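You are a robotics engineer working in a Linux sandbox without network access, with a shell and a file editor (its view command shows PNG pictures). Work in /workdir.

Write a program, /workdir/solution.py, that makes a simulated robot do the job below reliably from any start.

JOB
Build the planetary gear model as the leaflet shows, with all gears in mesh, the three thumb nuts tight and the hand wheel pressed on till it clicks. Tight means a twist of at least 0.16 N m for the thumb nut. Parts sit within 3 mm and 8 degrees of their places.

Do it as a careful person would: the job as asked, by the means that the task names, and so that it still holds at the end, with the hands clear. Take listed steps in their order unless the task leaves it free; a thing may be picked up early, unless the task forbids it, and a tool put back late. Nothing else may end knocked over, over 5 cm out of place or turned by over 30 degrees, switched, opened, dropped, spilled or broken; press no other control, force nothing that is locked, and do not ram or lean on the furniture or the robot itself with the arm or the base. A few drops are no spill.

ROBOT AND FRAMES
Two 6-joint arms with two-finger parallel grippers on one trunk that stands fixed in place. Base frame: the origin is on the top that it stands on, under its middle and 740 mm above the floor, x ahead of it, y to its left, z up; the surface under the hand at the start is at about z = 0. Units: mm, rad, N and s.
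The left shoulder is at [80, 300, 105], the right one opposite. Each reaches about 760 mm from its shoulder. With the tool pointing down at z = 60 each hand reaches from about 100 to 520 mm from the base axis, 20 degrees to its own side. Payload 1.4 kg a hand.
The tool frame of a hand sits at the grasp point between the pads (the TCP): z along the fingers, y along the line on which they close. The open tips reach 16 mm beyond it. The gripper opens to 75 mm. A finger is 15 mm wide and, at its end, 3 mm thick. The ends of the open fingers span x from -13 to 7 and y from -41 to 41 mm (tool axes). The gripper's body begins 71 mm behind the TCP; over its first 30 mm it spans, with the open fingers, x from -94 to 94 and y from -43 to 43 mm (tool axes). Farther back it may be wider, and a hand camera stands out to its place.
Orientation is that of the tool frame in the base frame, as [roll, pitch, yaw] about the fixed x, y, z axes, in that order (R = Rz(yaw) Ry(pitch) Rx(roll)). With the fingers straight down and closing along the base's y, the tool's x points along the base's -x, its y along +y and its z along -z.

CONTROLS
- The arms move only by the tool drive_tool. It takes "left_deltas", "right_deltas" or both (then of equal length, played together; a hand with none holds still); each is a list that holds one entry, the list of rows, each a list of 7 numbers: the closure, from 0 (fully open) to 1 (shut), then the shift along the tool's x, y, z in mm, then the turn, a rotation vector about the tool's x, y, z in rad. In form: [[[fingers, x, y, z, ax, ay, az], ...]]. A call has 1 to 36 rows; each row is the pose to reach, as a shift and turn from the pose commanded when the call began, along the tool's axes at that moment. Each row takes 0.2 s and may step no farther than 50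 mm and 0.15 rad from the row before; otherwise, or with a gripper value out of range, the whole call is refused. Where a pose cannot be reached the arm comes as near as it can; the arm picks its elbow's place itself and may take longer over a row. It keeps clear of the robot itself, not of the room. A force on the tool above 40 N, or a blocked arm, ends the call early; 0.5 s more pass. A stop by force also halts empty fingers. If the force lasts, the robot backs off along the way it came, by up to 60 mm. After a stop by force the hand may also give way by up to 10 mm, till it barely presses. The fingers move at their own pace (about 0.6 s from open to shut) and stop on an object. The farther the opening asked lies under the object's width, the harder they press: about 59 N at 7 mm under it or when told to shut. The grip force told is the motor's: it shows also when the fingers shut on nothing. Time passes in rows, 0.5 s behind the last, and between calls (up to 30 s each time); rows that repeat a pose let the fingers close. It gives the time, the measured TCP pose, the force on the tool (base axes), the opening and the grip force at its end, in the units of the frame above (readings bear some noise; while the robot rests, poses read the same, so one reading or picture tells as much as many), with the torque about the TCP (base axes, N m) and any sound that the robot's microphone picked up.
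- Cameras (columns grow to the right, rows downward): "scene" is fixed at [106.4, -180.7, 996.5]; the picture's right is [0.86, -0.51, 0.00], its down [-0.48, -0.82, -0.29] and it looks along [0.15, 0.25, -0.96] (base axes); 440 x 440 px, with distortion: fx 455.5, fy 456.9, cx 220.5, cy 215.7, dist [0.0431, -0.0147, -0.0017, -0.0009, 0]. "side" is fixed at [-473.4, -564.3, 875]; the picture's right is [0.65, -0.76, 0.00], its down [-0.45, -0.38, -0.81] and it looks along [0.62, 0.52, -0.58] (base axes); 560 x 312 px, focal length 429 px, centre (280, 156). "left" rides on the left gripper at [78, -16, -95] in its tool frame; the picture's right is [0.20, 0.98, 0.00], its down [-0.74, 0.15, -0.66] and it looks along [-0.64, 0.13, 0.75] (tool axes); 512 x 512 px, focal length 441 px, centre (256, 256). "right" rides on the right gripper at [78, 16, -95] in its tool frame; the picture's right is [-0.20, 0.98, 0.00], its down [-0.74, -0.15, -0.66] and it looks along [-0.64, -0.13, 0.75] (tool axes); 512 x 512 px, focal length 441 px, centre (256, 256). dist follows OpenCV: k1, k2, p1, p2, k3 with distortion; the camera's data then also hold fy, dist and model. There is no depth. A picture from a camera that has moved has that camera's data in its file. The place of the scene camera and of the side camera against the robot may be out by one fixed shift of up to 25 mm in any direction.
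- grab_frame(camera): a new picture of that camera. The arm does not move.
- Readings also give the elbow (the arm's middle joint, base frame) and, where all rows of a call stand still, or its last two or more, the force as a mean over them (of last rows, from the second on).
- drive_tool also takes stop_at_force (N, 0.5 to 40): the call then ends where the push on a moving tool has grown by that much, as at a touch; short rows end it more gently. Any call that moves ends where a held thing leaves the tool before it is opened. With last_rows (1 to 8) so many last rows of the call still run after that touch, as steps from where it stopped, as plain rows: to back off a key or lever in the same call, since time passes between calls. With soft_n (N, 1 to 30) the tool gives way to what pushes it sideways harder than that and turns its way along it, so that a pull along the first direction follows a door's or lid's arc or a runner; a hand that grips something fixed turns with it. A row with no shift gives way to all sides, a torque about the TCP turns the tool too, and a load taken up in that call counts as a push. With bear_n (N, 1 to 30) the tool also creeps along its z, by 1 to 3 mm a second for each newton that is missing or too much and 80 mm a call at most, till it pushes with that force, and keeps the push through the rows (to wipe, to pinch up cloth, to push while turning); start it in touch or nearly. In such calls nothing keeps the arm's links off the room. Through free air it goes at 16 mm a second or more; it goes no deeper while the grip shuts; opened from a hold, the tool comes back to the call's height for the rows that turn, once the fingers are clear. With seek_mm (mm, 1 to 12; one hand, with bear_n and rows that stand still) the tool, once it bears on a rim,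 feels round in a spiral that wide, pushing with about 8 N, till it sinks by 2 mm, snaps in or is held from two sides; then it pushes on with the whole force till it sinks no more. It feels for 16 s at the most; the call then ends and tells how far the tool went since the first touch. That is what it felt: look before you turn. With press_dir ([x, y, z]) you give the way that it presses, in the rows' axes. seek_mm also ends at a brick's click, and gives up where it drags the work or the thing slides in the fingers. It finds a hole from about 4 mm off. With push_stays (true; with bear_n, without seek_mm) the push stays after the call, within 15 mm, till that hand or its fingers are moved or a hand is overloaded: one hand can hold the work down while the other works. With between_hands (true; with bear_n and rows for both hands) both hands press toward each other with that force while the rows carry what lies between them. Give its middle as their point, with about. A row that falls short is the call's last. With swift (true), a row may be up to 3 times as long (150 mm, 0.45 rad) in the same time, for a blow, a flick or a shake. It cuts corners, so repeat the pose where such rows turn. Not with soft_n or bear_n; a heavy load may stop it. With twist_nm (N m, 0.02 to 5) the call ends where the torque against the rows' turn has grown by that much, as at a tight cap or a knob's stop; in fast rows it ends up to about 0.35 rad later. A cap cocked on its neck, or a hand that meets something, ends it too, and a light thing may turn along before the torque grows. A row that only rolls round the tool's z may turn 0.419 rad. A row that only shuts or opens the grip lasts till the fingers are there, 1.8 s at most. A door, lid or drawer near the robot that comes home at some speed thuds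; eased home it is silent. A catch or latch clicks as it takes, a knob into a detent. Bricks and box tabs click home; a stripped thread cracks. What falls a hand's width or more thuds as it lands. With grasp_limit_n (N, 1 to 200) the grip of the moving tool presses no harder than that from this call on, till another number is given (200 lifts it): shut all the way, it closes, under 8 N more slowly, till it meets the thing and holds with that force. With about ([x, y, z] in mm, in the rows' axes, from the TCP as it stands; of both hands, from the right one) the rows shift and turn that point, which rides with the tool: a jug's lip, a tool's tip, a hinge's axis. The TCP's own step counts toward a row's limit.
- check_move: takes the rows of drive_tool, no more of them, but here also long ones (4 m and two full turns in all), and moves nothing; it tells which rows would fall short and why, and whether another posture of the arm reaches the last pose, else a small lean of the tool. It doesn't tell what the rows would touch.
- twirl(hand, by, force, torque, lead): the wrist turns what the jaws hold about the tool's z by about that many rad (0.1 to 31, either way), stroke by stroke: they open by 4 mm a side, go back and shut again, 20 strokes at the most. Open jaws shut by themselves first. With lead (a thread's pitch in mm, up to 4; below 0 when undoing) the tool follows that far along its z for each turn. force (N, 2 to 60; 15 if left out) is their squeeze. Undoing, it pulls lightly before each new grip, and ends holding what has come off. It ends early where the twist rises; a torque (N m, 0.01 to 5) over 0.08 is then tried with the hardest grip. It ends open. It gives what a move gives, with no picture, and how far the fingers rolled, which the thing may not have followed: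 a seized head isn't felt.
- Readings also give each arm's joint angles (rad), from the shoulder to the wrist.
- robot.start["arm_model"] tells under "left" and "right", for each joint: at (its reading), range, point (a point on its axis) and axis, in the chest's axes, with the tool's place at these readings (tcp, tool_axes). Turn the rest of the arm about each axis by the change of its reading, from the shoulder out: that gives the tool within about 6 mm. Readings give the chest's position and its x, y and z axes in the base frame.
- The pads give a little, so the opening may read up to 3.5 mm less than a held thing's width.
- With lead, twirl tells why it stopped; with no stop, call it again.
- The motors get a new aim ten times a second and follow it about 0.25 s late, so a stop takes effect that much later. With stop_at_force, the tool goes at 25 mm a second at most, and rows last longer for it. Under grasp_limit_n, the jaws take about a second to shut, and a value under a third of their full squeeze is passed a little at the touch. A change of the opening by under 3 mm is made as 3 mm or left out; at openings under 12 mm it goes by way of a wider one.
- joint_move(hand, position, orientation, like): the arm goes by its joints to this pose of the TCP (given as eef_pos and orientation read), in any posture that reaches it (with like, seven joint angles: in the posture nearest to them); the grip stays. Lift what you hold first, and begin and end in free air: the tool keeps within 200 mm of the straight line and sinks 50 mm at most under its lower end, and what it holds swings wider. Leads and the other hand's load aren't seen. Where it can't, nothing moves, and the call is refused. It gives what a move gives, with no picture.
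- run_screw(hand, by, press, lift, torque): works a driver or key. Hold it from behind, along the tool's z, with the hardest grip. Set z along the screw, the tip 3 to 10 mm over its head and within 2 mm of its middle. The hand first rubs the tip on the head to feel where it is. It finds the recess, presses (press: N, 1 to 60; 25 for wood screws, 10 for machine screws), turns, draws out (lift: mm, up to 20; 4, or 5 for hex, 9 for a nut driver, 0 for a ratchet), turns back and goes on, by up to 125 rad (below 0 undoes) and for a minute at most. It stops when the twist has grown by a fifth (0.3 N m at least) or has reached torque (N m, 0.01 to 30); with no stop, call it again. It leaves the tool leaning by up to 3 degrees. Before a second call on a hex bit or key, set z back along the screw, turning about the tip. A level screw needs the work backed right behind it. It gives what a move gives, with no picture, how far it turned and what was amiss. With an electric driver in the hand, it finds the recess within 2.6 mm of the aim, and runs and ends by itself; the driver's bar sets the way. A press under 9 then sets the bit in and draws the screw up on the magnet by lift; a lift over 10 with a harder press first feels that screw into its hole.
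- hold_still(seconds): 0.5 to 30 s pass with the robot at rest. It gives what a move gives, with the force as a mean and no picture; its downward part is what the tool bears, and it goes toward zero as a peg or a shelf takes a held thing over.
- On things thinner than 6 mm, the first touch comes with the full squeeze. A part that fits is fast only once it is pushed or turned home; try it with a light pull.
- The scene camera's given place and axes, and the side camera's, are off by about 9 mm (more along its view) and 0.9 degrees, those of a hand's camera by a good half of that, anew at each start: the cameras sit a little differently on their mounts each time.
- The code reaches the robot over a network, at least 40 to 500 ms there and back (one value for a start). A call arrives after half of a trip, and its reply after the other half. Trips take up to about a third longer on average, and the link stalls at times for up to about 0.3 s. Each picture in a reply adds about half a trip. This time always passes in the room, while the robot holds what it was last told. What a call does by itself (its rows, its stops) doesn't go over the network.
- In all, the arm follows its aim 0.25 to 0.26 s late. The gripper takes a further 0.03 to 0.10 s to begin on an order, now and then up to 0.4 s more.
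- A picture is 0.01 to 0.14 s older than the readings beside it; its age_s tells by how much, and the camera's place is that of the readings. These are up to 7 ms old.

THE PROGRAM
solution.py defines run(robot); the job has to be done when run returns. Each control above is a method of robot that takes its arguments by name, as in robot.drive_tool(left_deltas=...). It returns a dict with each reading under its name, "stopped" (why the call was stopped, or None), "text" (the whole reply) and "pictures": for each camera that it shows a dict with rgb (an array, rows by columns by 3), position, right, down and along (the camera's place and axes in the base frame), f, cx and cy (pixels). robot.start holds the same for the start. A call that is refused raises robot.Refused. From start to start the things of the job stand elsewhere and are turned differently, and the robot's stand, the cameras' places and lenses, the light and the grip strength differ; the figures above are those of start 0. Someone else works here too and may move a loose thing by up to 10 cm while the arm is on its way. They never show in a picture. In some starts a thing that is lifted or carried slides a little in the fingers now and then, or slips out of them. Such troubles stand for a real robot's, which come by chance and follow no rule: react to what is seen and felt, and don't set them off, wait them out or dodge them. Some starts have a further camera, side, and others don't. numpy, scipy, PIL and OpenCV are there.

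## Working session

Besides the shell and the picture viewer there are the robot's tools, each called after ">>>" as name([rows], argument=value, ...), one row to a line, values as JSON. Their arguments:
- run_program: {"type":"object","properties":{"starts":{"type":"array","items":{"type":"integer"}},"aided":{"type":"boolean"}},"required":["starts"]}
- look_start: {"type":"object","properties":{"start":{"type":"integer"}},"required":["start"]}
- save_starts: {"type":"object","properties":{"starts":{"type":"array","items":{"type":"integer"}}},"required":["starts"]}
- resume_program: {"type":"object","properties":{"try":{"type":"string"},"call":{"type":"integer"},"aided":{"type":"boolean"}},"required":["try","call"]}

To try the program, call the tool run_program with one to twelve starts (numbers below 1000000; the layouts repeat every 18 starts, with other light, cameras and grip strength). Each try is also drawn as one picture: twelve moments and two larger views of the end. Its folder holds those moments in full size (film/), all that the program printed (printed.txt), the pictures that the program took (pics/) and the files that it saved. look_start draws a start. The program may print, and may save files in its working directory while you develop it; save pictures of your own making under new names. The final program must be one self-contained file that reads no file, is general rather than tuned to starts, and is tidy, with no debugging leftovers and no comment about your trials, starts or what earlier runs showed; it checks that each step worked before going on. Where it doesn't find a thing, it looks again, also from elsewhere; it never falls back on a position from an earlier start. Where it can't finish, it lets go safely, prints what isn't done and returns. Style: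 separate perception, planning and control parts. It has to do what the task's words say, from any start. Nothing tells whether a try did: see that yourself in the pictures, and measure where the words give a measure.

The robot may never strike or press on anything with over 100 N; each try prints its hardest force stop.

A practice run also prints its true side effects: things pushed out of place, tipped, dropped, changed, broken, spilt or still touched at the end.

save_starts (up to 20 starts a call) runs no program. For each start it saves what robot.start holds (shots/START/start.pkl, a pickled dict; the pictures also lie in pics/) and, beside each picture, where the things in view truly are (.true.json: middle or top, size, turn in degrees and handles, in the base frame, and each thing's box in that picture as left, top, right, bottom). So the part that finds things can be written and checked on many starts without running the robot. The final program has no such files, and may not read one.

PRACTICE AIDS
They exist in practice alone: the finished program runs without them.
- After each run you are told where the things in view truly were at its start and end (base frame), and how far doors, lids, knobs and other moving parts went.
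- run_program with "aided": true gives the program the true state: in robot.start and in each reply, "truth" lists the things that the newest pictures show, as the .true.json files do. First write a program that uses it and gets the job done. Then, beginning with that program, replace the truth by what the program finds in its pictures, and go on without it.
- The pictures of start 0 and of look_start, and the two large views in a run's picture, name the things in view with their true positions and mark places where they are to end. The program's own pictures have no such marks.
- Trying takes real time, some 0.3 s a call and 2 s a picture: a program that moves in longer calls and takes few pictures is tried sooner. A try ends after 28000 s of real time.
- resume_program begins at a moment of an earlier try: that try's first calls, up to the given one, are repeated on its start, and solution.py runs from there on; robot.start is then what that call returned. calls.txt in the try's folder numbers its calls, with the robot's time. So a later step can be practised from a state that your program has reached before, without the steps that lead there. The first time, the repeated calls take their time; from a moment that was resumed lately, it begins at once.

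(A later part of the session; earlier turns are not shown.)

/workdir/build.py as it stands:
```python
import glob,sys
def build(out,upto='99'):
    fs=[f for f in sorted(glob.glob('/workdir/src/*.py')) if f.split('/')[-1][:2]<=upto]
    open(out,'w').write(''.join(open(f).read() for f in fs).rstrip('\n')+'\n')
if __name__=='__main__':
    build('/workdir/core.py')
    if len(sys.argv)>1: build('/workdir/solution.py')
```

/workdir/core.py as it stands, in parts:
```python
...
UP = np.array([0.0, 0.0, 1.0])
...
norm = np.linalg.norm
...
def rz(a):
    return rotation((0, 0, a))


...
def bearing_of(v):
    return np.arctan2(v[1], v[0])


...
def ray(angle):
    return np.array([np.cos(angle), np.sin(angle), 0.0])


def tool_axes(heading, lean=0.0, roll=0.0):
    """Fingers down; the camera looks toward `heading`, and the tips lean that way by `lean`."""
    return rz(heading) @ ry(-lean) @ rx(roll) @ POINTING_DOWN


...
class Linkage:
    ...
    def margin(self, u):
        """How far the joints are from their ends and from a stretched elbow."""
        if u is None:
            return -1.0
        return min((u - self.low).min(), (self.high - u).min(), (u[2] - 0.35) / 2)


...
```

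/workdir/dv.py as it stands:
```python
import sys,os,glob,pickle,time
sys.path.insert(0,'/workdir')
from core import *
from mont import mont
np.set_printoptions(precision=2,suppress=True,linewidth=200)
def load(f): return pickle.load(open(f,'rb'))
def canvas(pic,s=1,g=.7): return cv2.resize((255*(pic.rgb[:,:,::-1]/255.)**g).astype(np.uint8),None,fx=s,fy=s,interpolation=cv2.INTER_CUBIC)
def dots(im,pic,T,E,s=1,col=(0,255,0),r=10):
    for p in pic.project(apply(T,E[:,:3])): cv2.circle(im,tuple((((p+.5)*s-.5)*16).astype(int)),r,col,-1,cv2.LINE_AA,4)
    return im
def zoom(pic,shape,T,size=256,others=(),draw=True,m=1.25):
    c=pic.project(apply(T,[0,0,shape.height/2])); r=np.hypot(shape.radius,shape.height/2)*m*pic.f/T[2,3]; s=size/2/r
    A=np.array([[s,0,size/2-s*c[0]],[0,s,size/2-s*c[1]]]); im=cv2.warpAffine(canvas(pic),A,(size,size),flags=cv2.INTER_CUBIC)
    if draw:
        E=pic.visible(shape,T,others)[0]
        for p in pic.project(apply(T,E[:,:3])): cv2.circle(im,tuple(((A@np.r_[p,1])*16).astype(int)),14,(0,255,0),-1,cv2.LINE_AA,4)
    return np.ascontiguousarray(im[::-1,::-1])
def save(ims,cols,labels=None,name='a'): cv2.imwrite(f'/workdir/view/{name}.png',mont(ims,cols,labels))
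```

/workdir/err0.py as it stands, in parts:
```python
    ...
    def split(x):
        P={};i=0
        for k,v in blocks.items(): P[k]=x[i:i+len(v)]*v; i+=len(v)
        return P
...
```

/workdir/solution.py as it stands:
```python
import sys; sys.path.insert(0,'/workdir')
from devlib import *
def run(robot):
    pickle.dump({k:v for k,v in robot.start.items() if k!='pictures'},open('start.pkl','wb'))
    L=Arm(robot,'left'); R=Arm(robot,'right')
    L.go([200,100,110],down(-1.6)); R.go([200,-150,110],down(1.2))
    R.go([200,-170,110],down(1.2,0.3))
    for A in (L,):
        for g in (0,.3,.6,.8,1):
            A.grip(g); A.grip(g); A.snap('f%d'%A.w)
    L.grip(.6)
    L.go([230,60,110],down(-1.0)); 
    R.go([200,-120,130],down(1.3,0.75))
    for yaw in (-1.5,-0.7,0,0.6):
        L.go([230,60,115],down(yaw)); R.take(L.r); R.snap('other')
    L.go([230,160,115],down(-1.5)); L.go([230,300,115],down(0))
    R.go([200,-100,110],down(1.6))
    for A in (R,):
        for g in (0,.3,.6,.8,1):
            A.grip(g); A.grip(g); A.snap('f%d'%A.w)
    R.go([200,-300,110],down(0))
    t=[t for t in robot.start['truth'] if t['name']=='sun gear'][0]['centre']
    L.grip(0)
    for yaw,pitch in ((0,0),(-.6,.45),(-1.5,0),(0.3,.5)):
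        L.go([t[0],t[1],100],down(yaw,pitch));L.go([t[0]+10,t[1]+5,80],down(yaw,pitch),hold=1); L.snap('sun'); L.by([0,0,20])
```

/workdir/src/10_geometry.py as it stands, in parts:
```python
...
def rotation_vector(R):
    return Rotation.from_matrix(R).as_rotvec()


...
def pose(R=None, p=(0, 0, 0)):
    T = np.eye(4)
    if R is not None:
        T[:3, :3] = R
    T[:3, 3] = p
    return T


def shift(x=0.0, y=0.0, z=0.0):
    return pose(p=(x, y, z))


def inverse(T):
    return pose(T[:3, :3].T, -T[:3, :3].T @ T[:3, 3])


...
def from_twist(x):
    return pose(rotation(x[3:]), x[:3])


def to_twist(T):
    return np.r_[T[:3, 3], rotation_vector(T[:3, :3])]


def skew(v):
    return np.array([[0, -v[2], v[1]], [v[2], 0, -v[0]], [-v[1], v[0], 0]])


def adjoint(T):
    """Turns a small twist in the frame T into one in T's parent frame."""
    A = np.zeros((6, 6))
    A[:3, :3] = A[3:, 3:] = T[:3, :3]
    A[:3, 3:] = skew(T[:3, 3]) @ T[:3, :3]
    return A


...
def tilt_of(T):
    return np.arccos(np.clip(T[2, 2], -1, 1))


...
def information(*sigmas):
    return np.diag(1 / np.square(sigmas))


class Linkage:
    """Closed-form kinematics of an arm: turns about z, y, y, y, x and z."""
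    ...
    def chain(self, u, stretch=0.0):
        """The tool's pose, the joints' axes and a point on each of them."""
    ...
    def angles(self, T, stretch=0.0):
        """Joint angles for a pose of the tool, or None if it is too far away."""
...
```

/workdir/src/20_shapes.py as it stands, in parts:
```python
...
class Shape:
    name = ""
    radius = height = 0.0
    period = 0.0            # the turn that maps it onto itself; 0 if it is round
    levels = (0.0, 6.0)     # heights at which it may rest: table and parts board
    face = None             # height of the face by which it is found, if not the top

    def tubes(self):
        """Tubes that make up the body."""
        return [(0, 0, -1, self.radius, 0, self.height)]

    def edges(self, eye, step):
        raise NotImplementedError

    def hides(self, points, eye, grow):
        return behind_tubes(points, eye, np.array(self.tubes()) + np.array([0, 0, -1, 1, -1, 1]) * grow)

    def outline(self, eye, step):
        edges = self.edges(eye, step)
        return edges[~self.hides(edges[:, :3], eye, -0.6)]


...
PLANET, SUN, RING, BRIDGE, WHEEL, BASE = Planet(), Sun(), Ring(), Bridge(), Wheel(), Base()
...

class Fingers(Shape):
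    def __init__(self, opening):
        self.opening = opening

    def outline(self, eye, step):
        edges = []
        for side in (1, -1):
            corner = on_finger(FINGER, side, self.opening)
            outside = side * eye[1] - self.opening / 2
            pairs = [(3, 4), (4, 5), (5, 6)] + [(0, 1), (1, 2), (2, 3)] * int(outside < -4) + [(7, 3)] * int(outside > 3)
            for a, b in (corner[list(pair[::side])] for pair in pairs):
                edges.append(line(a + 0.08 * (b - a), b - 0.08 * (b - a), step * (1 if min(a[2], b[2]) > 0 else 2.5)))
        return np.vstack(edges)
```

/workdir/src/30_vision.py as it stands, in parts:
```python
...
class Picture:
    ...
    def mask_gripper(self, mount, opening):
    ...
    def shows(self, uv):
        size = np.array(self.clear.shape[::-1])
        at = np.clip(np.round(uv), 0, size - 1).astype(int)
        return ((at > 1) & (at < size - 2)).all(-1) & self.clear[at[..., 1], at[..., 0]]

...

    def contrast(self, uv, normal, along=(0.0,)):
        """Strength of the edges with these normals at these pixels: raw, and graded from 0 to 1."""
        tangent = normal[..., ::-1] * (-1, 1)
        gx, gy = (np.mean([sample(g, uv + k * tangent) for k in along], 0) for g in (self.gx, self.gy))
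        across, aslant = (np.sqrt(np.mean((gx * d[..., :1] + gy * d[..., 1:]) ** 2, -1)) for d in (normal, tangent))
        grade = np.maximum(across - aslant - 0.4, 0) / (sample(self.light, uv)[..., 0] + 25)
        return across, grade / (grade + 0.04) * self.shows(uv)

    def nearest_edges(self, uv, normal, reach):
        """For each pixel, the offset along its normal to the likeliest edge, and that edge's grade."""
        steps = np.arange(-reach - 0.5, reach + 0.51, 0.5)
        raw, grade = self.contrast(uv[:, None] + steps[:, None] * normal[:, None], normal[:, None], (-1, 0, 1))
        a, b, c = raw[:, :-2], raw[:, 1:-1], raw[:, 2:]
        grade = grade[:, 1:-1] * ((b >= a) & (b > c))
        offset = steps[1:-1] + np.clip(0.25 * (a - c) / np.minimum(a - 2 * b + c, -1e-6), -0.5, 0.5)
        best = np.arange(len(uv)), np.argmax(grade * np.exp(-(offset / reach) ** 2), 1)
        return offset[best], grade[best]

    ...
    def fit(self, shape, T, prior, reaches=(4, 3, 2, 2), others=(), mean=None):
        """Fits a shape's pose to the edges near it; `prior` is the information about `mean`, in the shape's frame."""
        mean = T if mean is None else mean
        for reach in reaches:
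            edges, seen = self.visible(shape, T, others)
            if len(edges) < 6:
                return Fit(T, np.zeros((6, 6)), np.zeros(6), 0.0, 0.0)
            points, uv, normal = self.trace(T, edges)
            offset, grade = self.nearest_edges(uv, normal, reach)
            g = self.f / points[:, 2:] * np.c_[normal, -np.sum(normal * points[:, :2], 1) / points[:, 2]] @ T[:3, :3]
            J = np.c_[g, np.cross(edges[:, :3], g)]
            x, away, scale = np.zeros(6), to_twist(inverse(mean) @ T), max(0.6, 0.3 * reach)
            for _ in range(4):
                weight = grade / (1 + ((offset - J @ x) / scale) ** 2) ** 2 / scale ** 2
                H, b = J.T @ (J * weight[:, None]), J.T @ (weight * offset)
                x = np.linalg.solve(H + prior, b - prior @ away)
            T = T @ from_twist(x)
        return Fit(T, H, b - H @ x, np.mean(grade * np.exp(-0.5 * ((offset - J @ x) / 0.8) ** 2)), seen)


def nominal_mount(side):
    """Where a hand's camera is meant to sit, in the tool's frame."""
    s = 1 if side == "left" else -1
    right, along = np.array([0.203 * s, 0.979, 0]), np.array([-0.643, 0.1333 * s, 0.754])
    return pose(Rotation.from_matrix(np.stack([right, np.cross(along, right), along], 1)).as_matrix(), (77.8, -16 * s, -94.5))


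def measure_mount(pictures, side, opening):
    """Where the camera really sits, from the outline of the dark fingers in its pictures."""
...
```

```bash
cd /workdir
python3 - <<'E'
import re
p='src/30_vision.py'; s=open(p).read()
s=s.replace('''    def contrast(self, uv, normal, along=(0.0,)):
        """Strength of the edges with these normals at these pixels: raw, and graded from 0 to 1."""''','''    def contrast(self, uv, normal, along=(0.0,), dark=False):
        """Strength of the edges with these normals at these pixels: raw, and graded from 0 to 1.

        With `dark`, only edges count whose darker side is the one the normal points to."""''')
s=s.replace('''        return across, grade / (grade + 0.04) * self.shows(uv)''','''        if dark:
            grade *= np.sum(gx * normal[..., :1] + gy * normal[..., 1:], -1) < 0
        return across, grade / (grade + 0.04) * self.shows(uv)''')
s=s.replace("def nearest_edges(self, uv, normal, reach):","def nearest_edges(self, uv, normal, reach, dark):").replace("normal[:, None], (-1, 0, 1))","normal[:, None], (-1, 0, 1), dark)").replace("self.nearest_edges(uv, normal, reach)","self.nearest_edges(uv, normal, reach, shape.dark)")
open(p,'w').write(s)
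p='src/20_shapes.py'; s=open(p).read()
s=s.replace('''if not the top

''','''if not the top
    dark = False            # whether it is darker than anything behind it

''').replace('''class Fingers(Shape):
''','''class Fingers(Shape):
    dark = True

''')
open(p,'w').write(s)
E
cat > src/40_map.py <<'E'

# ======================================================================
# Perception: one estimate of the arms' true kinematics and of where things lie
# ======================================================================

class ArmModel:
    """An arm's linkage with the errors that its readings do not show."""

    SPREAD = dict(offset=[0.05] * 6, gain=[0.01] * 6, sag=[1e-6, 0.005, 0.005, 0.015, 0.02, 1e-6], play=[0.002] * 6,
                  stretch=[1.5] * 3, foot=[15, 15, 15, 0.007, 0.007], mount=[0.4, 0.3, 0.4, 0.002, 0.002, 0.002])
    SIGMA = np.concatenate(list(SPREAD.values()))
    MIDDLE = np.array([0.0, -1.0, 1.3, -0.3, 0.0, 0.0])
    PLAY = 0.0015

    def __init__(self, linkage, side, mount):
        self.linkage, self.side, self.seen_mount = linkage, side, mount
        self.set(np.zeros(len(self.SIGMA)))

    def set(self, x):
        self.x = x
        parts = np.split(x * self.SIGMA, np.cumsum([len(v) for v in self.SPREAD.values()])[:-1])
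        self.offset, self.gain, self.sag, self.play, self.stretch, foot, mount = parts
        self.stand = shift(*self.linkage.foot) @ from_twist(np.r_[foot, 0]) @ shift(*-self.linkage.foot)
        self.mount = self.seen_mount @ from_twist(mount)

    def load(self, u):
        """The torque of the arm's own weight about each joint, roughly, in N m."""
        T, axes, points = self.linkage.chain(u)
        centres = np.r_[(points[1:4] + points[2:5]) / 2, [0.7 * points[5] + 0.3 * T[:3, 3]]]
        carried = np.array([1.2, 1.0, 0.5, 1.0]) * (np.array([1, 2, 3, 5]) >= np.arange(6)[:, None])
        lever = carried @ centres - carried.sum(1)[:, None] * points
        return np.sum(np.cross(lever, -0.00981 * UP) * axes, 1)

    def joint_error(self, u, slack, load):
        return self.offset + self.gain * (u - self.MIDDLE) + self.sag * load + self.play * slack

    def tool(self, u, slack):
        """The tool's true pose at these joint readings; `slack` (-1 to 1) tells which way each joint last moved."""
        return self.stand @ self.linkage.chain(u + self.joint_error(u, slack, self.load(u)), self.stretch)[0]

    def readings(self, T, slack=0.0):
        """The joint readings at which the tool is truly at T, or None."""
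        true = u = self.linkage.angles(inverse(self.stand) @ T, self.stretch)
        if true is None:
            return None
        for _ in range(2):
            u = true - self.joint_error(u, slack, self.load(u))
        return u

    def camera(self, u, slack, load):
        """The camera's pose, and how the errors move it (as twists in the world's frame)."""
        T, axes, points = self.linkage.chain(u + self.joint_error(u, slack, load), self.stretch)
        C = self.stand @ T @ self.mount
        joints = np.c_[np.cross(points, axes), axes].T
        links = np.diff(points[1:5], axis=0)
        arm = np.c_[joints, joints * (u - self.MIDDLE), joints * load, joints * slack,
                    np.c_[links / norm(links, axis=1)[:, None], np.zeros((3, 3))].T]
        J = np.c_[adjoint(self.stand) @ arm, adjoint(shift(*self.linkage.foot))[:, :5], adjoint(C)]
        return C, J * self.SIGMA


@dataclass(eq=False)
class Thing:
    shape: Shape
    pose: np.ndarray
    scores: list = field(default_factory=list)

    @property
    def position(self):
        return self.pose[:3, 3]


@dataclass(eq=False)
class View:
    """One picture: the arm's state, what was fitted in it, and the error that is the picture's own."""
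    arm: ArmModel
    u: np.ndarray
    slack: np.ndarray
    picture: Picture
    fits: dict = field(default_factory=dict)
    jitter: np.ndarray = field(default_factory=lambda: np.zeros(6))

    @property
    def tool(self):
        return self.arm.tool(self.u, self.slack) @ from_twist(self.jitter)

    @property
    def camera(self):
        return self.tool @ self.arm.mount


class Map:
    """Least-squares estimate over all views. Older views are folded into a Gaussian prior."""

    JITTER = information(0.35, 0.35, 0.35, 0.0018, 0.0018, 0.0018)
    FLOOR = np.diag([0.05, 0.05, 0.05, 0.002, 0.002, 0.002]) ** 2

    def __init__(self, arms):
        self.arms, self.things, self.views = list(arms), [], []
        size = len(self.arms) * len(ArmModel.SIGMA)
        self.H, self.b, self.covariance = np.eye(size), np.zeros(size), np.eye(size)
        self.anchors = {}

    def columns(self, item):
        n = len(ArmModel.SIGMA)
        if isinstance(item, ArmModel):
            return n * self.arms.index(item) + np.arange(n)
        return n * len(self.arms) + 6 * self.things.index(item) + np.arange(6)

    def add(self, shape, T, spread=(30, 30, 30, 0.5, 0.5, 0.5)):
        thing = Thing(shape, T)
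        self.things.append(thing)
        self.anchors[thing] = T
        self.H, self.b, self.covariance = np.pad(self.H, (0, 6)), np.pad(self.b, (0, 6)), np.pad(self.covariance, (0, 6))
        self.H[-6:, -6:], self.covariance[-6:, -6:] = information(*spread), np.diag(np.square(spread))
        return thing

    def remove(self, thing):
        """Drops a thing, but keeps what it has told about the arms."""
        if any(thing in view.fits for view in self.views):
            self.fold()
        out = self.columns(thing)
        self.add_rest(thing, self.H, self.b, self.state()[out])
        keep = np.setdiff1d(np.arange(len(self.b)), out)
        gain = self.H[np.ix_(keep, out)] @ np.linalg.inv(self.H[np.ix_(out, out)])
        self.H, self.b = self.H[np.ix_(keep, keep)] - gain @ self.H[np.ix_(out, keep)], self.b[keep] - gain @ self.b[out]
        self.covariance = self.covariance[np.ix_(keep, keep)]
        self.things.remove(thing)
        del self.anchors[thing]

    def state(self):
        return np.concatenate([arm.x for arm in self.arms] + [to_twist(inverse(self.anchors[t]) @ t.pose) for t in self.things])

    def add_rest(self, thing, H, b, at=0.0):
        """Adds the belief that a thing lies flat on one of its levels, unless it is plainly seen not to."""
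        R, z = thing.pose[:3, :3], thing.position[2]
        level = min(thing.shape.levels, key=lambda h: abs(h - z))
        J = np.zeros((3, 6))
        J[0, :3], J[1:, 3:] = R[2] / 0.25, -(R @ skew(UP))[:2] / 0.002
        miss = np.r_[(level - z) / 0.25, -R[:2, 2] / 0.002]
        weight = 1.0 if thing.shape is BASE else 1 / (1 + ((level - z) / 1.5) ** 2 + (tilt_of(thing.pose) / 0.04) ** 2) ** 3
        at = np.zeros(6) + at
        c = self.columns(thing)
        H[np.ix_(c, c)] += weight * J.T @ J
        b[c] += weight * J.T @ (miss + J @ at)

    def equations(self, view):
        """The normal equations of a view: over its jitter, then its arm and its things."""
        C, arm = view.arm.camera(view.u, view.slack, view.arm.load(view.u))
        moves = np.c_[adjoint(C @ inverse(view.arm.mount)), arm]
        C = view.camera
        n = moves.shape[1]
        H, b = np.zeros((n + 6 * len(view.fits),) * 2), np.zeros(n + 6 * len(view.fits))
        for k, (thing, fit) in enumerate(view.fits.items()):
            soften = np.linalg.inv(np.eye(6) + fit.H @ self.FLOOR)
            Hk, bk = soften @ fit.H, soften @ fit.b
            error = to_twist(inverse(fit.pose) @ inverse(C) @ thing.pose)
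            weight = 1 / np.sqrt(1 + error @ Hk @ error / 30)
            J = np.c_[-adjoint(inverse(thing.pose)) @ moves, np.eye(6)]
            c = np.r_[:n, n + 6 * k:n + 6 * k + 6]
            H[np.ix_(c, c)] += weight * J.T @ Hk @ J
            b[c] += weight * J.T @ (bk - Hk @ error)
        weight = 1 / (1 + view.jitter @ self.JITTER @ view.jitter / 50)
        H[:6, :6] += weight * self.JITTER
        b[:6] -= weight * self.JITTER @ view.jitter
        own = np.linalg.solve(H[:6, :6], np.c_[H[:6, 6:], b[:6]])
        columns = np.concatenate([self.columns(item) for item in [view.arm, *view.fits]])
        return columns, H[6:, 6:] - H[6:, :6] @ own[:, :-1], b[6:] - H[6:, :6] @ own[:, -1], own

    def solve(self, rounds=2):
        for _ in range(rounds):
            H, b = self.H.copy(), self.b - self.H @ self.state()
            for thing in self.things:
                self.add_rest(thing, H, b)
            parts = [self.equations(view) for view in self.views]
            for c, Hv, bv, _ in parts:
                H[np.ix_(c, c)] += Hv
                b[c] += bv
            step = np.linalg.solve(H, b)
            for arm in self.arms:
                arm.set(arm.x + step[self.columns(arm)])
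            for thing in self.things:
                thing.pose = thing.pose @ from_twist(step[self.columns(thing)])
            for view, (c, _, _, own) in zip(self.views, parts):
                view.jitter = view.jitter + own[:, -1] - own[:, :-1] @ step[c]
        self.covariance = np.linalg.inv(H)

    def fold(self):
        """Moves all open views into the prior."""
        self.b = self.b - self.H @ self.state()
        self.anchors = {thing: thing.pose for thing in self.things}
        for c, Hv, bv, _ in map(self.equations, self.views):
            self.H[np.ix_(c, c)] += Hv
            self.b[c] += bv
        self.b += self.H @ self.state()
        self.views = []

    def doubt(self, view, thing):
        """Covariance of a thing's pose against a view's camera, in the thing's frame."""
        C, arm = view.arm.camera(view.u, view.slack, view.arm.load(view.u))
        back = adjoint(inverse(thing.pose))
        J, K = np.c_[-back @ arm, np.eye(6)], back @ adjoint(C @ inverse(view.arm.mount))
        c = np.r_[self.columns(view.arm), self.columns(thing)]
        return J @ self.covariance[np.ix_(c, c)] @ J.T + K @ np.linalg.inv(self.JITTER) @ K.T

E
python3 build.py
cat > t1.py <<'E'
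from dv import *
V,X=load('/workdir/fing.pkl')
for s in range(18):
    st=load(f'/workdir/shots/{s}/start.pkl')
    for side in('left','right'):
        M=measure_mount([Picture(st['pictures'][side])],side,75.)
        d=to_twist(inverse(nominal_mount(side)@from_twist(X[s,side]))@M); 
        if np.abs(d[:3]).max()>.7: print(s,side,d[:3],np.degrees(d[3:]))
O=[o for o in load('obs.pkl') if o['sc']>.42]
O=[o for o in O if norm(rotation_vector(rz(np.radians(o['truth']['yaw']+90)).T@(o['C0']@o['T'])[:3,:3]))<.25]
for s in (5,13,3):
    st=load(f'/workdir/shots/{s}/start.pkl'); L=[o for o in O if o['st']==s]
    arms={side:ArmModel(Linkage(st['arm_model'][side],np.array(st['chest position'])),side,measure_mount([Picture(st['pictures'][side])]+[Picture(load(o['f'])['pic']) for o in L if o['side']==side][:6],side,75.)) for side in('left','right')}
    m=Map(arms.values()); base=m.add(BASE,L[0]['C0']@L[0]['T']); last={}; t=time.time()
    for o in L:
        a=arms[o['side']]; pic=Picture(load(o['f'])['pic']); pic.mask_gripper(a.mount,75); u=a.linkage.angles(pic.reported@inverse(nominal_mount(a.side)))
        v=View(a,u,np.sign(u-last.get(a.side,u)),pic); last[a.side]=u
        f=pic.fit(BASE,o['T'],information(5,5,5,.05,.05,.05)); e=to_twist(inverse(f.pose)@inverse(v.camera)@base.pose); sd=np.sqrt(np.diag(m.doubt(v,base)))
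        v.fits[base]=f; m.views.append(v); m.solve(3)
        if s==5: print(a.side,'%.2f'%f.score,e[:3],np.degrees(e[3:]),sd[:3],v.jitter[:3])
        if len(m.views)>25: m.fold()
    print(s,time.time()-t,base.position,L[0]['truth']['centre'])
E
python3 t1.py
```

```text
1 right [ 0.2  -1.8   0.59] [-0.5  -0.03  0.28]
9 left [-0.67  0.3   0.95] [ 0.49  0.32 -0.49]
9 right [ 0.71 -0.32 -0.92] [-0.46 -0.3   0.18]
13 right [-0.74  0.44 -3.87] [-0.17 -0.05  0.04]
16 left [ 2.11 -3.08 -2.72] [ 0.46 -0.17 -0.14]
17 left [-3.85  1.84 -8.57] [ 0.41  0.41 -0.3 ]
left 0.54 [-0.52  7.53 -4.02] [ 0.39  0.33 -0.06] [40.71 41.18 42.49] [0.   0.   0.01]
left 0.57 [-1.38  0.78 -1.75] [0.09 0.11 0.06] [1.97 2.11 3.3 ] [ 0.09 -0.01 -0.01]
left 0.60 [ 0.76  1.8  -0.33] [0.19 0.04 0.22] [1.18 1.09 0.97] [-0.07  0.19  0.01]
left 0.56 [1.14 2.35 0.53] [-0.06 -0.09  0.18] [0.93 1.11 0.55] [-0.17  0.34 -0.26]
left 0.45 [ 2.34  2.67 -0.31] [3.02 0.02 0.6 ] [0.81 0.97 0.5 ] [-0.26  0.55  0.32]
left 0.47 [ 2.71  3.08 -1.26] [1.02 0.1  0.63] [0.97 0.77 0.56] [0.47 0.52 0.56]
left 0.46 [-1.22 -2.71 -0.62] [-0.11 -0.11 -0.26] [0.82 0.84 0.48] [-0.58  0.15  0.29]
left 0.58 [-0.09  0.38 -1.13] [-1.02  0.15 -0.12] [0.96 1.03 0.94] [ 0.35 -0.14  0.34]
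left 0.56 [-0.13 -0.9   2.74] [-0.4   0.22  0.02] [0.85 0.77 0.67] [ 0.08  0.16 -1.04]
left 0.55 [-0.51 -1.09  0.31] [-0.14  0.   -0.24] [0.76 0.59 0.59] [ 0.4  -0.16 -0.11]
left 0.55 [-1.85 -0.52 -0.76] [-0.14  0.29 -0.28] [0.62 0.61 0.51] [0.4  0.29 0.21]
left 0.51 [ 0.6   0.66 -0.31] [0.03 0.08 0.15] [0.83 1.01 0.67] [-0.17 -0.    0.04]
left 0.53 [-1.7  -1.24  1.59] [-0.05  0.35 -0.2 ] [0.73 0.68 0.45] [ 0.78 -0.09 -1.01]
left 0.52 [-0.27 -0.38  0.04] [-0.26  0.08 -0.02] [0.75 0.65 0.54] [0.1  0.03 0.02]
left 0.57 [0.44 0.93 0.52] [-0.2  -0.09  0.18] [0.5  0.5  0.43] [-0.06  0.61 -0.39]
left 0.53 [-0.71 -0.67 -2.05] [-0.71  0.02  0.07] [0.99 0.88 1.  ] [ 0.12 -0.19  0.35]
left 0.58 [ 0.42  0.72 -0.65] [-0.21 -0.05  0.13] [0.5  0.49 0.45] [0.23 0.54 0.35]
left 0.60 [1.41 0.29 0.04] [-0.23 -0.25  0.08] [0.54 0.47 0.45] [-0.01  0.71 -0.  ]
left 0.57 [ 1.35  0.55 -0.29] [ 0.01 -0.14  0.04] [0.48 0.48 0.39] [-0.74  0.15  0.29]
left 0.59 [-1.37 -0.01  0.05] [-0.04  0.12  0.01] [0.79 0.79 0.85] [ 0.23  0.08 -0.24]
left 0.54 [-0.08 -0.25  1.57] [-0.29  0.24 -0.1 ] [0.48 0.48 0.4 ] [-0.09 -0.1  -1.17]
left 0.58 [-0.15 -0.81  0.02] [-0.03 -0.2  -0.14] [0.45 0.46 0.41] [ 0.07 -0.52  0.05]
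left 0.54 [ 0.78  0.21 -0.35] [ 0.17 -0.14  0.19] [0.63 0.57 0.52] [-0.03  0.26  0.2 ]
left 0.58 [ 0.65  0.72 -0.33] [-0.03 -0.09  0.05] [0.44 0.45 0.4 ] [-0.29  0.61  0.28]
left 0.54 [-0.22  0.07 -0.5 ] [-0.23  0.08  0.01] [0.45 0.44 0.38] [0.22 0.08 0.35]
left 0.58 [-1.12 -1.28  0.28] [-0.18 -0.07 -0.23] [0.46 0.46 0.4 ] [ 0.03 -1.14 -0.18]
right 0.60 [16.79 -2.57 -5.75] [-1.76  1.84  2.32] [34.25 33.24 36.32] [-0.  0. -0.]
right 0.62 [-5.87 -1.85 -1.89] [-0.22 -0.07  0.27] [ 4.51  3.99 12.64] [ 0.04  0.06 -0.02]
right 0.60 [ 0.76 -0.68  0.29] [-0.04  0.01 -0.16] [1.1  1.06 1.07] [-0.11 -0.03 -0.05]
right 0.58 [-1.36  0.87 -1.84] [-0.2   0.29  0.16] [1.51 1.24 1.07] [0.02 0.16 0.19]
right 0.55 [ 0.35 -0.59 -0.24] [-0.29  0.27 -0.38] [0.8  0.76 0.53] [-0.03  0.07  0.01]
right 0.61 [ 0.54 -0.15 -0.26] [ 0.1  -0.03 -0.04] [1.18 1.33 0.99] [-0.23 -0.12  0.1 ]
right 0.60 [ 0.49 -0.16 -0.41] [-0.08 -0.12  0.05] [0.58 0.53 0.45] [-0.17  0.02  0.23]
right 0.59 [-0.14  0.72 -1.27] [-0.03  0.06  0.03] [0.65 0.65 0.53] [-0.12  0.26  0.55]
right 0.49 [-0.72  0.38  1.42] [0.27 0.12 0.12] [0.48 0.47 0.42] [ 0.34 -0.21 -0.97]
right 0.57 [ 2.28  1.18 -1.72] [-0.05 -0.2  -0.12] [0.71 0.74 0.6 ] [-0.51 -0.1   0.74]
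right 0.56 [ 0.19  0.44 -0.68] [-0.05 -0.13  0.1 ] [0.49 0.48 0.41] [0.12 0.31 0.48]
right 0.56 [0.01 0.48 1.26] [-0.31  0.35 -0.21] [0.91 0.73 0.66] [ 0.05  0.22 -0.33]
right 0.56 [-0.2   0.68  0.75] [ 0.22 -0.27  0.11] [0.47 0.47 0.73] [ 0.37  0.01 -0.05]
right 0.53 [ 1.59 -0.95 -0.05] [-0.12 -0.18 -0.15] [0.59 0.52 0.44] [-0.38 -0.51  0.01]
right 0.60 [ 0.31  0.01 -0.85] [-0.06 -0.11  0.1 ] [0.49 0.48 0.4 ] [-0.06  0.17  0.59]
right 0.59 [0.43 0.01 0.41] [-0.24  0.1  -0.11] [0.64 0.72 0.51] [-0.18  0.15 -0.15]
right 0.55 [ 0.44 -0.39 -0.43] [-0.01 -0.13 -0.04] [0.44 0.45 0.39] [-0.29  0.01  0.31]
right 0.56 [ 0.41 -0.79 -0.24] [ 0.04  0.12 -0.18] [0.47 0.49 0.43] [-0.24 -0.51  0.15]
right 0.60 [ 1.38 -0.03  0.11] [ 0.05 -0.15 -0.08] [0.53 0.54 0.54] [-0.74  0.14  0.15]
right 0.57 [ 0.53  0.08 -0.48] [-0.02 -0.01 -0.02] [0.47 0.47 0.4 ] [-0.26 -0.07  0.39]
right 0.59 [ 0.38 -0.51  0.03] [-0.11  0.09 -0.06] [0.44 0.44 0.38] [-0.37 -0.23 -0.07]
right 0.58 [-0.27  0.89 -0.41] [-0.06 -0.13 -0.09] [0.59 0.64 0.44] [-0.27  0.27  0.32]
right 0.59 [ 0.23 -0.93 -0.65] [-0.17 -0.09 -0.07] [0.62 0.8  0.45] [0.12 0.08 0.38]
right 0.55 [-0.04 -0.58 -0.39] [-0.14 -0.12 -0.03] [0.61 0.63 0.47] [0.07 0.15 0.1 ]
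right 0.50 [-1.73  0.92 -1.49] [-0.02  0.34  0.2 ] [0.47 0.5  0.39] [-1.15 -0.05  1.3 ]
right 0.55 [-0.77 -1.72  1.63] [-0.13  0.1  -0.01] [0.53 0.52 0.49] [ 0.52  0.15 -1.31]
right 0.60 [ 0.75 -0.52 -0.06] [-0.   -0.12 -0.1 ] [0.45 0.48 0.39] [ 0.53 -0.01  0.02]
right 0.61 [-0.52 -0.25 -0.83] [-0.09 -0.13  0.05] [0.49 0.48 0.41] [0.05 0.37 0.55]
5 2.38773512840271 [329.53  35.57  25.  ] [324.0, 37.0, 38.0]
13 2.4148011207580566 [305.6   49.05  25.  ] [317.0, 53.0, 38.0]
3 2.593507766723633 [297.2   61.76  25.  ] [315.0, 44.0, 38.0]
```

```bash
cd /workdir
cat > src/60_hand.py <<'E'

# ======================================================================
# Control: moving one hand
# ======================================================================

class Trouble(Exception):
    """A step went wrong; the text says how."""


class Hand:
    WIDEST = 75.0

    def __init__(self, robot, side):
        self.robot, self.side = robot, side
        start = robot.start
        self.linkage = Linkage(start["arm_model"][side], np.array(start["chest position"]))
        self.inward = -1 if side == "left" else 1
        self.u, self.slack, self.jitter = None, np.zeros(6), np.zeros(6)
        self.note(start)
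        self.closure = float(np.clip(1 - self.opening / self.WIDEST, 0, 1))
        self.arm = ArmModel(self.linkage, side, measure_mount([Picture(start["pictures"][side])], side, self.opening))

    def note(self, reply, passed=()):
        """Takes in the readings of a reply; `passed` are the joint angles on the way there."""
        key = self.side + "_"
        self.reading = pose(Rotation.from_euler("xyz", reply[key + "orientation"]).as_matrix(), reply[key + "eef_pos"])
        self.opening, self.force = reply[key + "grip_width"], np.array(reply[key + "contact_force"])
        self.torque = np.array(reply[key + "wrist_torque"])
        self.reply, self.stopped = reply, reply.get("stopped")
        self.fell_short = any("out of reach" in name for name in reply)
        for u in [*passed, self.linkage.angles(self.reading)]:
            if u is not None:
                if self.u is not None:
                    self.slack = np.clip(self.slack + (u - self.u) / ArmModel.PLAY, -1, 1)
                self.u = u
        return reply

    @property
    def tool(self):
        return self.arm.tool(self.u, self.slack) @ from_twist(self.jitter)

    def drive(self, rows, **options):
        """Plays rows of twists from the commanded pose."""
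        rows = [[self.closure, *map(float, row)] for row in rows]
        return self.robot.drive_tool(**{self.side + "_deltas": [rows]}, **options)

    def follow(self, path, **options):
        """Goes through poses, given as they would be read."""
        while path:
            rows = [to_twist(inverse(self.reading) @ T) for T in path[:36]]
            count = max(1, next((k for k, row in enumerate(rows) if norm(row[3:]) > 1.6), len(rows)))
            reply = self.drive(rows[:count], **options)
            self.note(reply, [] if reply.get("stopped") else [self.linkage.angles(T) for T in path[:count - 1]])
            if self.stopped or self.fell_short:
                return False
            path = path[count:]
        return True

    def aim(self, T):
        """The joint readings that put the tool at T."""
        T = T @ inverse(from_twist(self.jitter))
        u = self.arm.readings(T, self.slack)
        if u is not None:
            u = self.arm.readings(T, np.clip(self.slack + (u - self.u) / ArmModel.PLAY, -1, 1))
        if self.linkage.margin(u) < -0.01:
            raise Trouble(f"the {self.side} hand cannot reach a pose")
        return u

    def straight(self, start, goal, step):
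        move = to_twist(inverse(start) @ goal)
        n = int(max(norm(move[:3]) / step, norm(move[3:]) / 0.12)) + 1
        return [start @ from_twist(move * k / n) for k in range(1, n + 1)]

    def move(self, *goals, step=30.0, **options):
        """Goes in straight lines through true poses."""
        path = [self.reading]
        for T in goals:
            path += self.straight(path[-1], self.linkage.chain(self.aim(T))[0], step)
        return self.follow(path[1:], **options)

    def swing(self, start, goal):
        """A way between two joint readings along which the tool's height changes evenly."""
        ends = [self.linkage.chain(u)[0] for u in (start, goal)]
        for n in itertools.count(1):
            path = [self.linkage.chain(start + (goal - start) * s)[0] for s in np.linspace(0, 1, n + 1)]
            for T, z in zip(path, np.linspace(ends[0][2, 3], ends[1][2, 3], n + 1)):
                T[2, 3] = z
            steps = np.array([to_twist(inverse(a) @ b) for a, b in zip(path, path[1:])])
            if norm(steps[:, :3], axis=1).max() < 45 and norm(steps[:, 3:], axis=1).max() < 0.125:
                return path[1:]

    def view(self):
        picture = Picture(self.robot.grab_frame(camera=self.side)["pictures"][self.side])
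        picture.mask_gripper(self.arm.mount, self.opening)
        u = self.linkage.angles(picture.reported @ inverse(nominal_mount(self.side)))
        self.u = self.u if u is None else u
        return View(self.arm, self.u, self.slack, picture)

E
python3 build.py
cat > solution.py <<'E'
import sys; sys.path.insert(0,'/workdir')
from core import *
import pickle
def run(robot):
    log=[]; H={s:Hand(robot,s) for s in('left','right')}
    truth={}
    def snap(h,tag):
        r=robot.grab_frame(camera=h.side); log.append(dict(side=h.side,pic=r['pictures'][h.side],slack=h.slack,tag=tag,truth=r.get('truth'),w=h.opening))
    def go(h,T):
        u=h.linkage.angles(T)
        if h.linkage.margin(u)<0.02: print('skip',h.side,T[:3,3].round()); return False
        ok=h.follow(h.swing(h.u,u))
        if not ok: print('fail',h.side,T[:3,3].round(),h.stopped,h.reply['text'][:200])
        return True
    def polar(h,r,a,z=140,turn=0,lean=0):
        a=np.radians(a)*h.inward
        return pose(tool_axes(a+np.radians(turn)*h.inward,lean),np.r_[(h.linkage.foot+r*ray(a))[:2],z])
    B=np.array([t for t in robot.start['truth'] if 'base' in t['name']][0]['centre'])*[1,1,0]+[0,0,25]
    for h in H.values(): go(h,polar(h,200,0))
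    for h in H.values():
        for r,a in ((200,25),(200,55)):
            if go(h,polar(h,r,a)): snap(h,'find')
        b=bearing_of(B-h.linkage.foot)
        for turn,lean,roll,d in ((0,0,0,90),(1.0,0,0,90),(-1.0,0,0,90),(-.5,.3,.3,130),(.5,.3,-.3,130),(0,.35,0,170)):
            R=tool_axes(b+turn,lean,roll)
            for back in range(0,200,10):
                p=B-R@[-45,0,d]-back*ray(b+turn*.5); p[2]=max(p[2],125)
                if h.linkage.margin(h.linkage.angles(pose(R,p)))>.06: break
            if go(h,pose(R,p)): snap(h,'cal')
        for r,a,turn in ((340,50,0),(340,25,0),(340,0,0),(320,-22,10),(220,-35,0),(220,0,0),(220,85,0),(120,105,0),(120,55,0),(120,5,0),(120,-45,0)):
            T=polar(h,r,a,turn=turn)
            if -520<T[1,3]-B[1]<400 and go(h,T): snap(h,'survey')
        go(h,polar(h,200,0))
    pickle.dump((robot.start,log),open('survey.pkl','wb'))
E
```

```text
(no output)
```

>>> run_program(starts=[18,30], aided=true)

```text
start 18: the program ran to its end; ended at 75 s after 76 calls; force stops 0; side effects: none; picture: runs/006_start18/film.png
truly, at the start (base frame, mm): slate gear base middle [330.0, 148.0, 38.0], turned -83.0 degrees; gear spacer middle [280.0, -5.0, 10.0], turned -90.0 degrees; gear spacer middle [280.0, -65.0, 10.0], turned -90.0 degrees; gear spacer middle [280.0, -125.0, 10.0], turned -90.0 degrees; gear spacer middle [280.0, -185.0, 10.0], turned -90.0 degrees; planet bearing middle [338.0, -5.0, 18.0], turned -90.0 degrees; planet gear middle [293.0, 529.0, 10.0], turned -148.0 degrees; pillar sleeve middle [396.0, -5.0, 15.0], turned -90.0 degrees; planet bearing middle [338.0, -65.0, 18.0], turned -90.0 degrees; planet gear middle [292.0, 421.0, 12.0], turned -90.0 degrees; pillar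 sleeve middle [396.0, -65.0, 15.0], turned -90.0 degrees; planet bearing middle [338.0, -125.0, 18.0], turned -90.0 degrees; planet gear middle [292.0, 349.0, 12.0], turned -90.0 degrees; pillar sleeve middle [396.0, -125.0, 15.0], turned -90.0 degrees; sun gear middle [220.0, 368.0, 26.0], turned -123.0 degrees; ring gear middle [420.0, 443.0, 16.0], turned -90.0 degrees
truly, at the end (base frame, mm): slate gear base middle [330.0, 148.0, 38.0], turned -83.0 degrees; gear spacer middle [280.0, -5.0, 10.0], turned -90.0 degrees; gear spacer middle [280.0, -65.0, 10.0], turned -90.0 degrees; gear spacer middle [280.0, -125.0, 10.0], turned -90.0 degrees; gear spacer middle [280.0, -185.0, 10.0], turned -90.0 degrees; planet bearing middle [338.0, -5.0, 18.0], turned -90.0 degrees; planet gear middle [293.0, 529.0, 10.0], turned -148.0 degrees; pillar sleeve middle [396.0, -5.0, 15.0], turned -90.0 degrees; planet bearing middle [338.0, -65.0, 18.0], turned -90.0 degrees; planet gear middle [292.0, 421.0, 12.0], turned -90.0 degrees; pillar sleeve middle [396.0, -65.0, 15.0], turned -90.0 degrees; planet bearing middle [338.0, -125.0, 18.0], turned -90.0 degrees; planet gear middle [292.0, 349.0, 12.0], turned -90.0 degrees; pillar sleeve middle [396.0, -125.0, 15.0], turned -90.0 degrees; sun gear middle [220.0, 368.0, 26.0], turned -123.0 degrees; ring gear middle [420.0, 443.0, 16.0], turned -90.0 degrees

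start 30: the program ran to its end; ended at 95 s after 76 calls; force stops 0; side effects: none; picture: runs/006_start30/film.png
truly, at the start (base frame, mm): slate gear base middle [286.0, 198.0, 38.0], turned -97.0 degrees; gear spacer middle [428.0, -185.0, 8.0], turned 100.0 degrees; gear spacer middle [230.0, -15.0, 10.0], turned -90.0 degrees; gear spacer middle [230.0, -75.0, 10.0], turned -90.0 degrees; gear spacer middle [48.0, -154.0, 4.0], turned 31.0 degrees; planet bearing middle [288.0, 45.0, 18.0], turned -90.0 degrees; planet gear middle [262.0, 572.0, 12.0], turned 4.0 degrees; planet bearing middle [288.0, -15.0, 18.0], turned -90.0 degrees; planet gear middle [242.0, 471.0, 12.0], turned -90.0 degrees; pillar sleeve middle [346.0, -15.0, 15.0], turned -90.0 degrees; planet bearing middle [288.0, -75.0, 18.0], turned -90.0 degrees; planet gear middle [242.0, 399.0, 12.0], turned -90.0 degrees; pillar sleeve middle [346.0, -75.0, 15.0], turned -90.0 degrees; sun gear middle [159.0, 388.0, 23.0], turned -138.0 degrees; ring gear middle [427.0, 499.0, 16.0], turned -86.0 degrees; gear bridge middle [375.0, 357.0, 23.0], turned -90.0 degrees
truly, at the end (base frame, mm): slate gear base middle [286.0, 198.0, 38.0], turned -97.0 degrees; gear spacer middle [428.0, -185.0, 8.0], turned 100.0 degrees; gear spacer middle [230.0, -15.0, 10.0], turned -90.0 degrees; gear spacer middle [230.0, -75.0, 10.0], turned -90.0 degrees; gear spacer middle [48.0, -154.0, 4.0], turned 31.0 degrees; planet bearing middle [288.0, 45.0, 18.0], turned -90.0 degrees; planet gear middle [262.0, 572.0, 12.0], turned 4.0 degrees; pillar sleeve middle [252.0, -187.0, 9.0], turned -85.0 degrees; planet bearing middle [288.0, -15.0, 18.0], turned -90.0 degrees;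 planet gear middle [242.0, 471.0, 12.0], turned -90.0 degrees; pillar sleeve middle [346.0, -15.0, 15.0], turned -90.0 degrees; planet bearing middle [288.0, -75.0, 18.0], turned -90.0 degrees; planet gear middle [242.0, 399.0, 12.0], turned -90.0 degrees; pillar sleeve middle [346.0, -75.0, 15.0], turned -90.0 degrees; sun gear middle [159.0, 388.0, 23.0], turned -138.0 degrees; ring gear middle [427.0, 499.0, 16.0], turned -86.0 degrees
```

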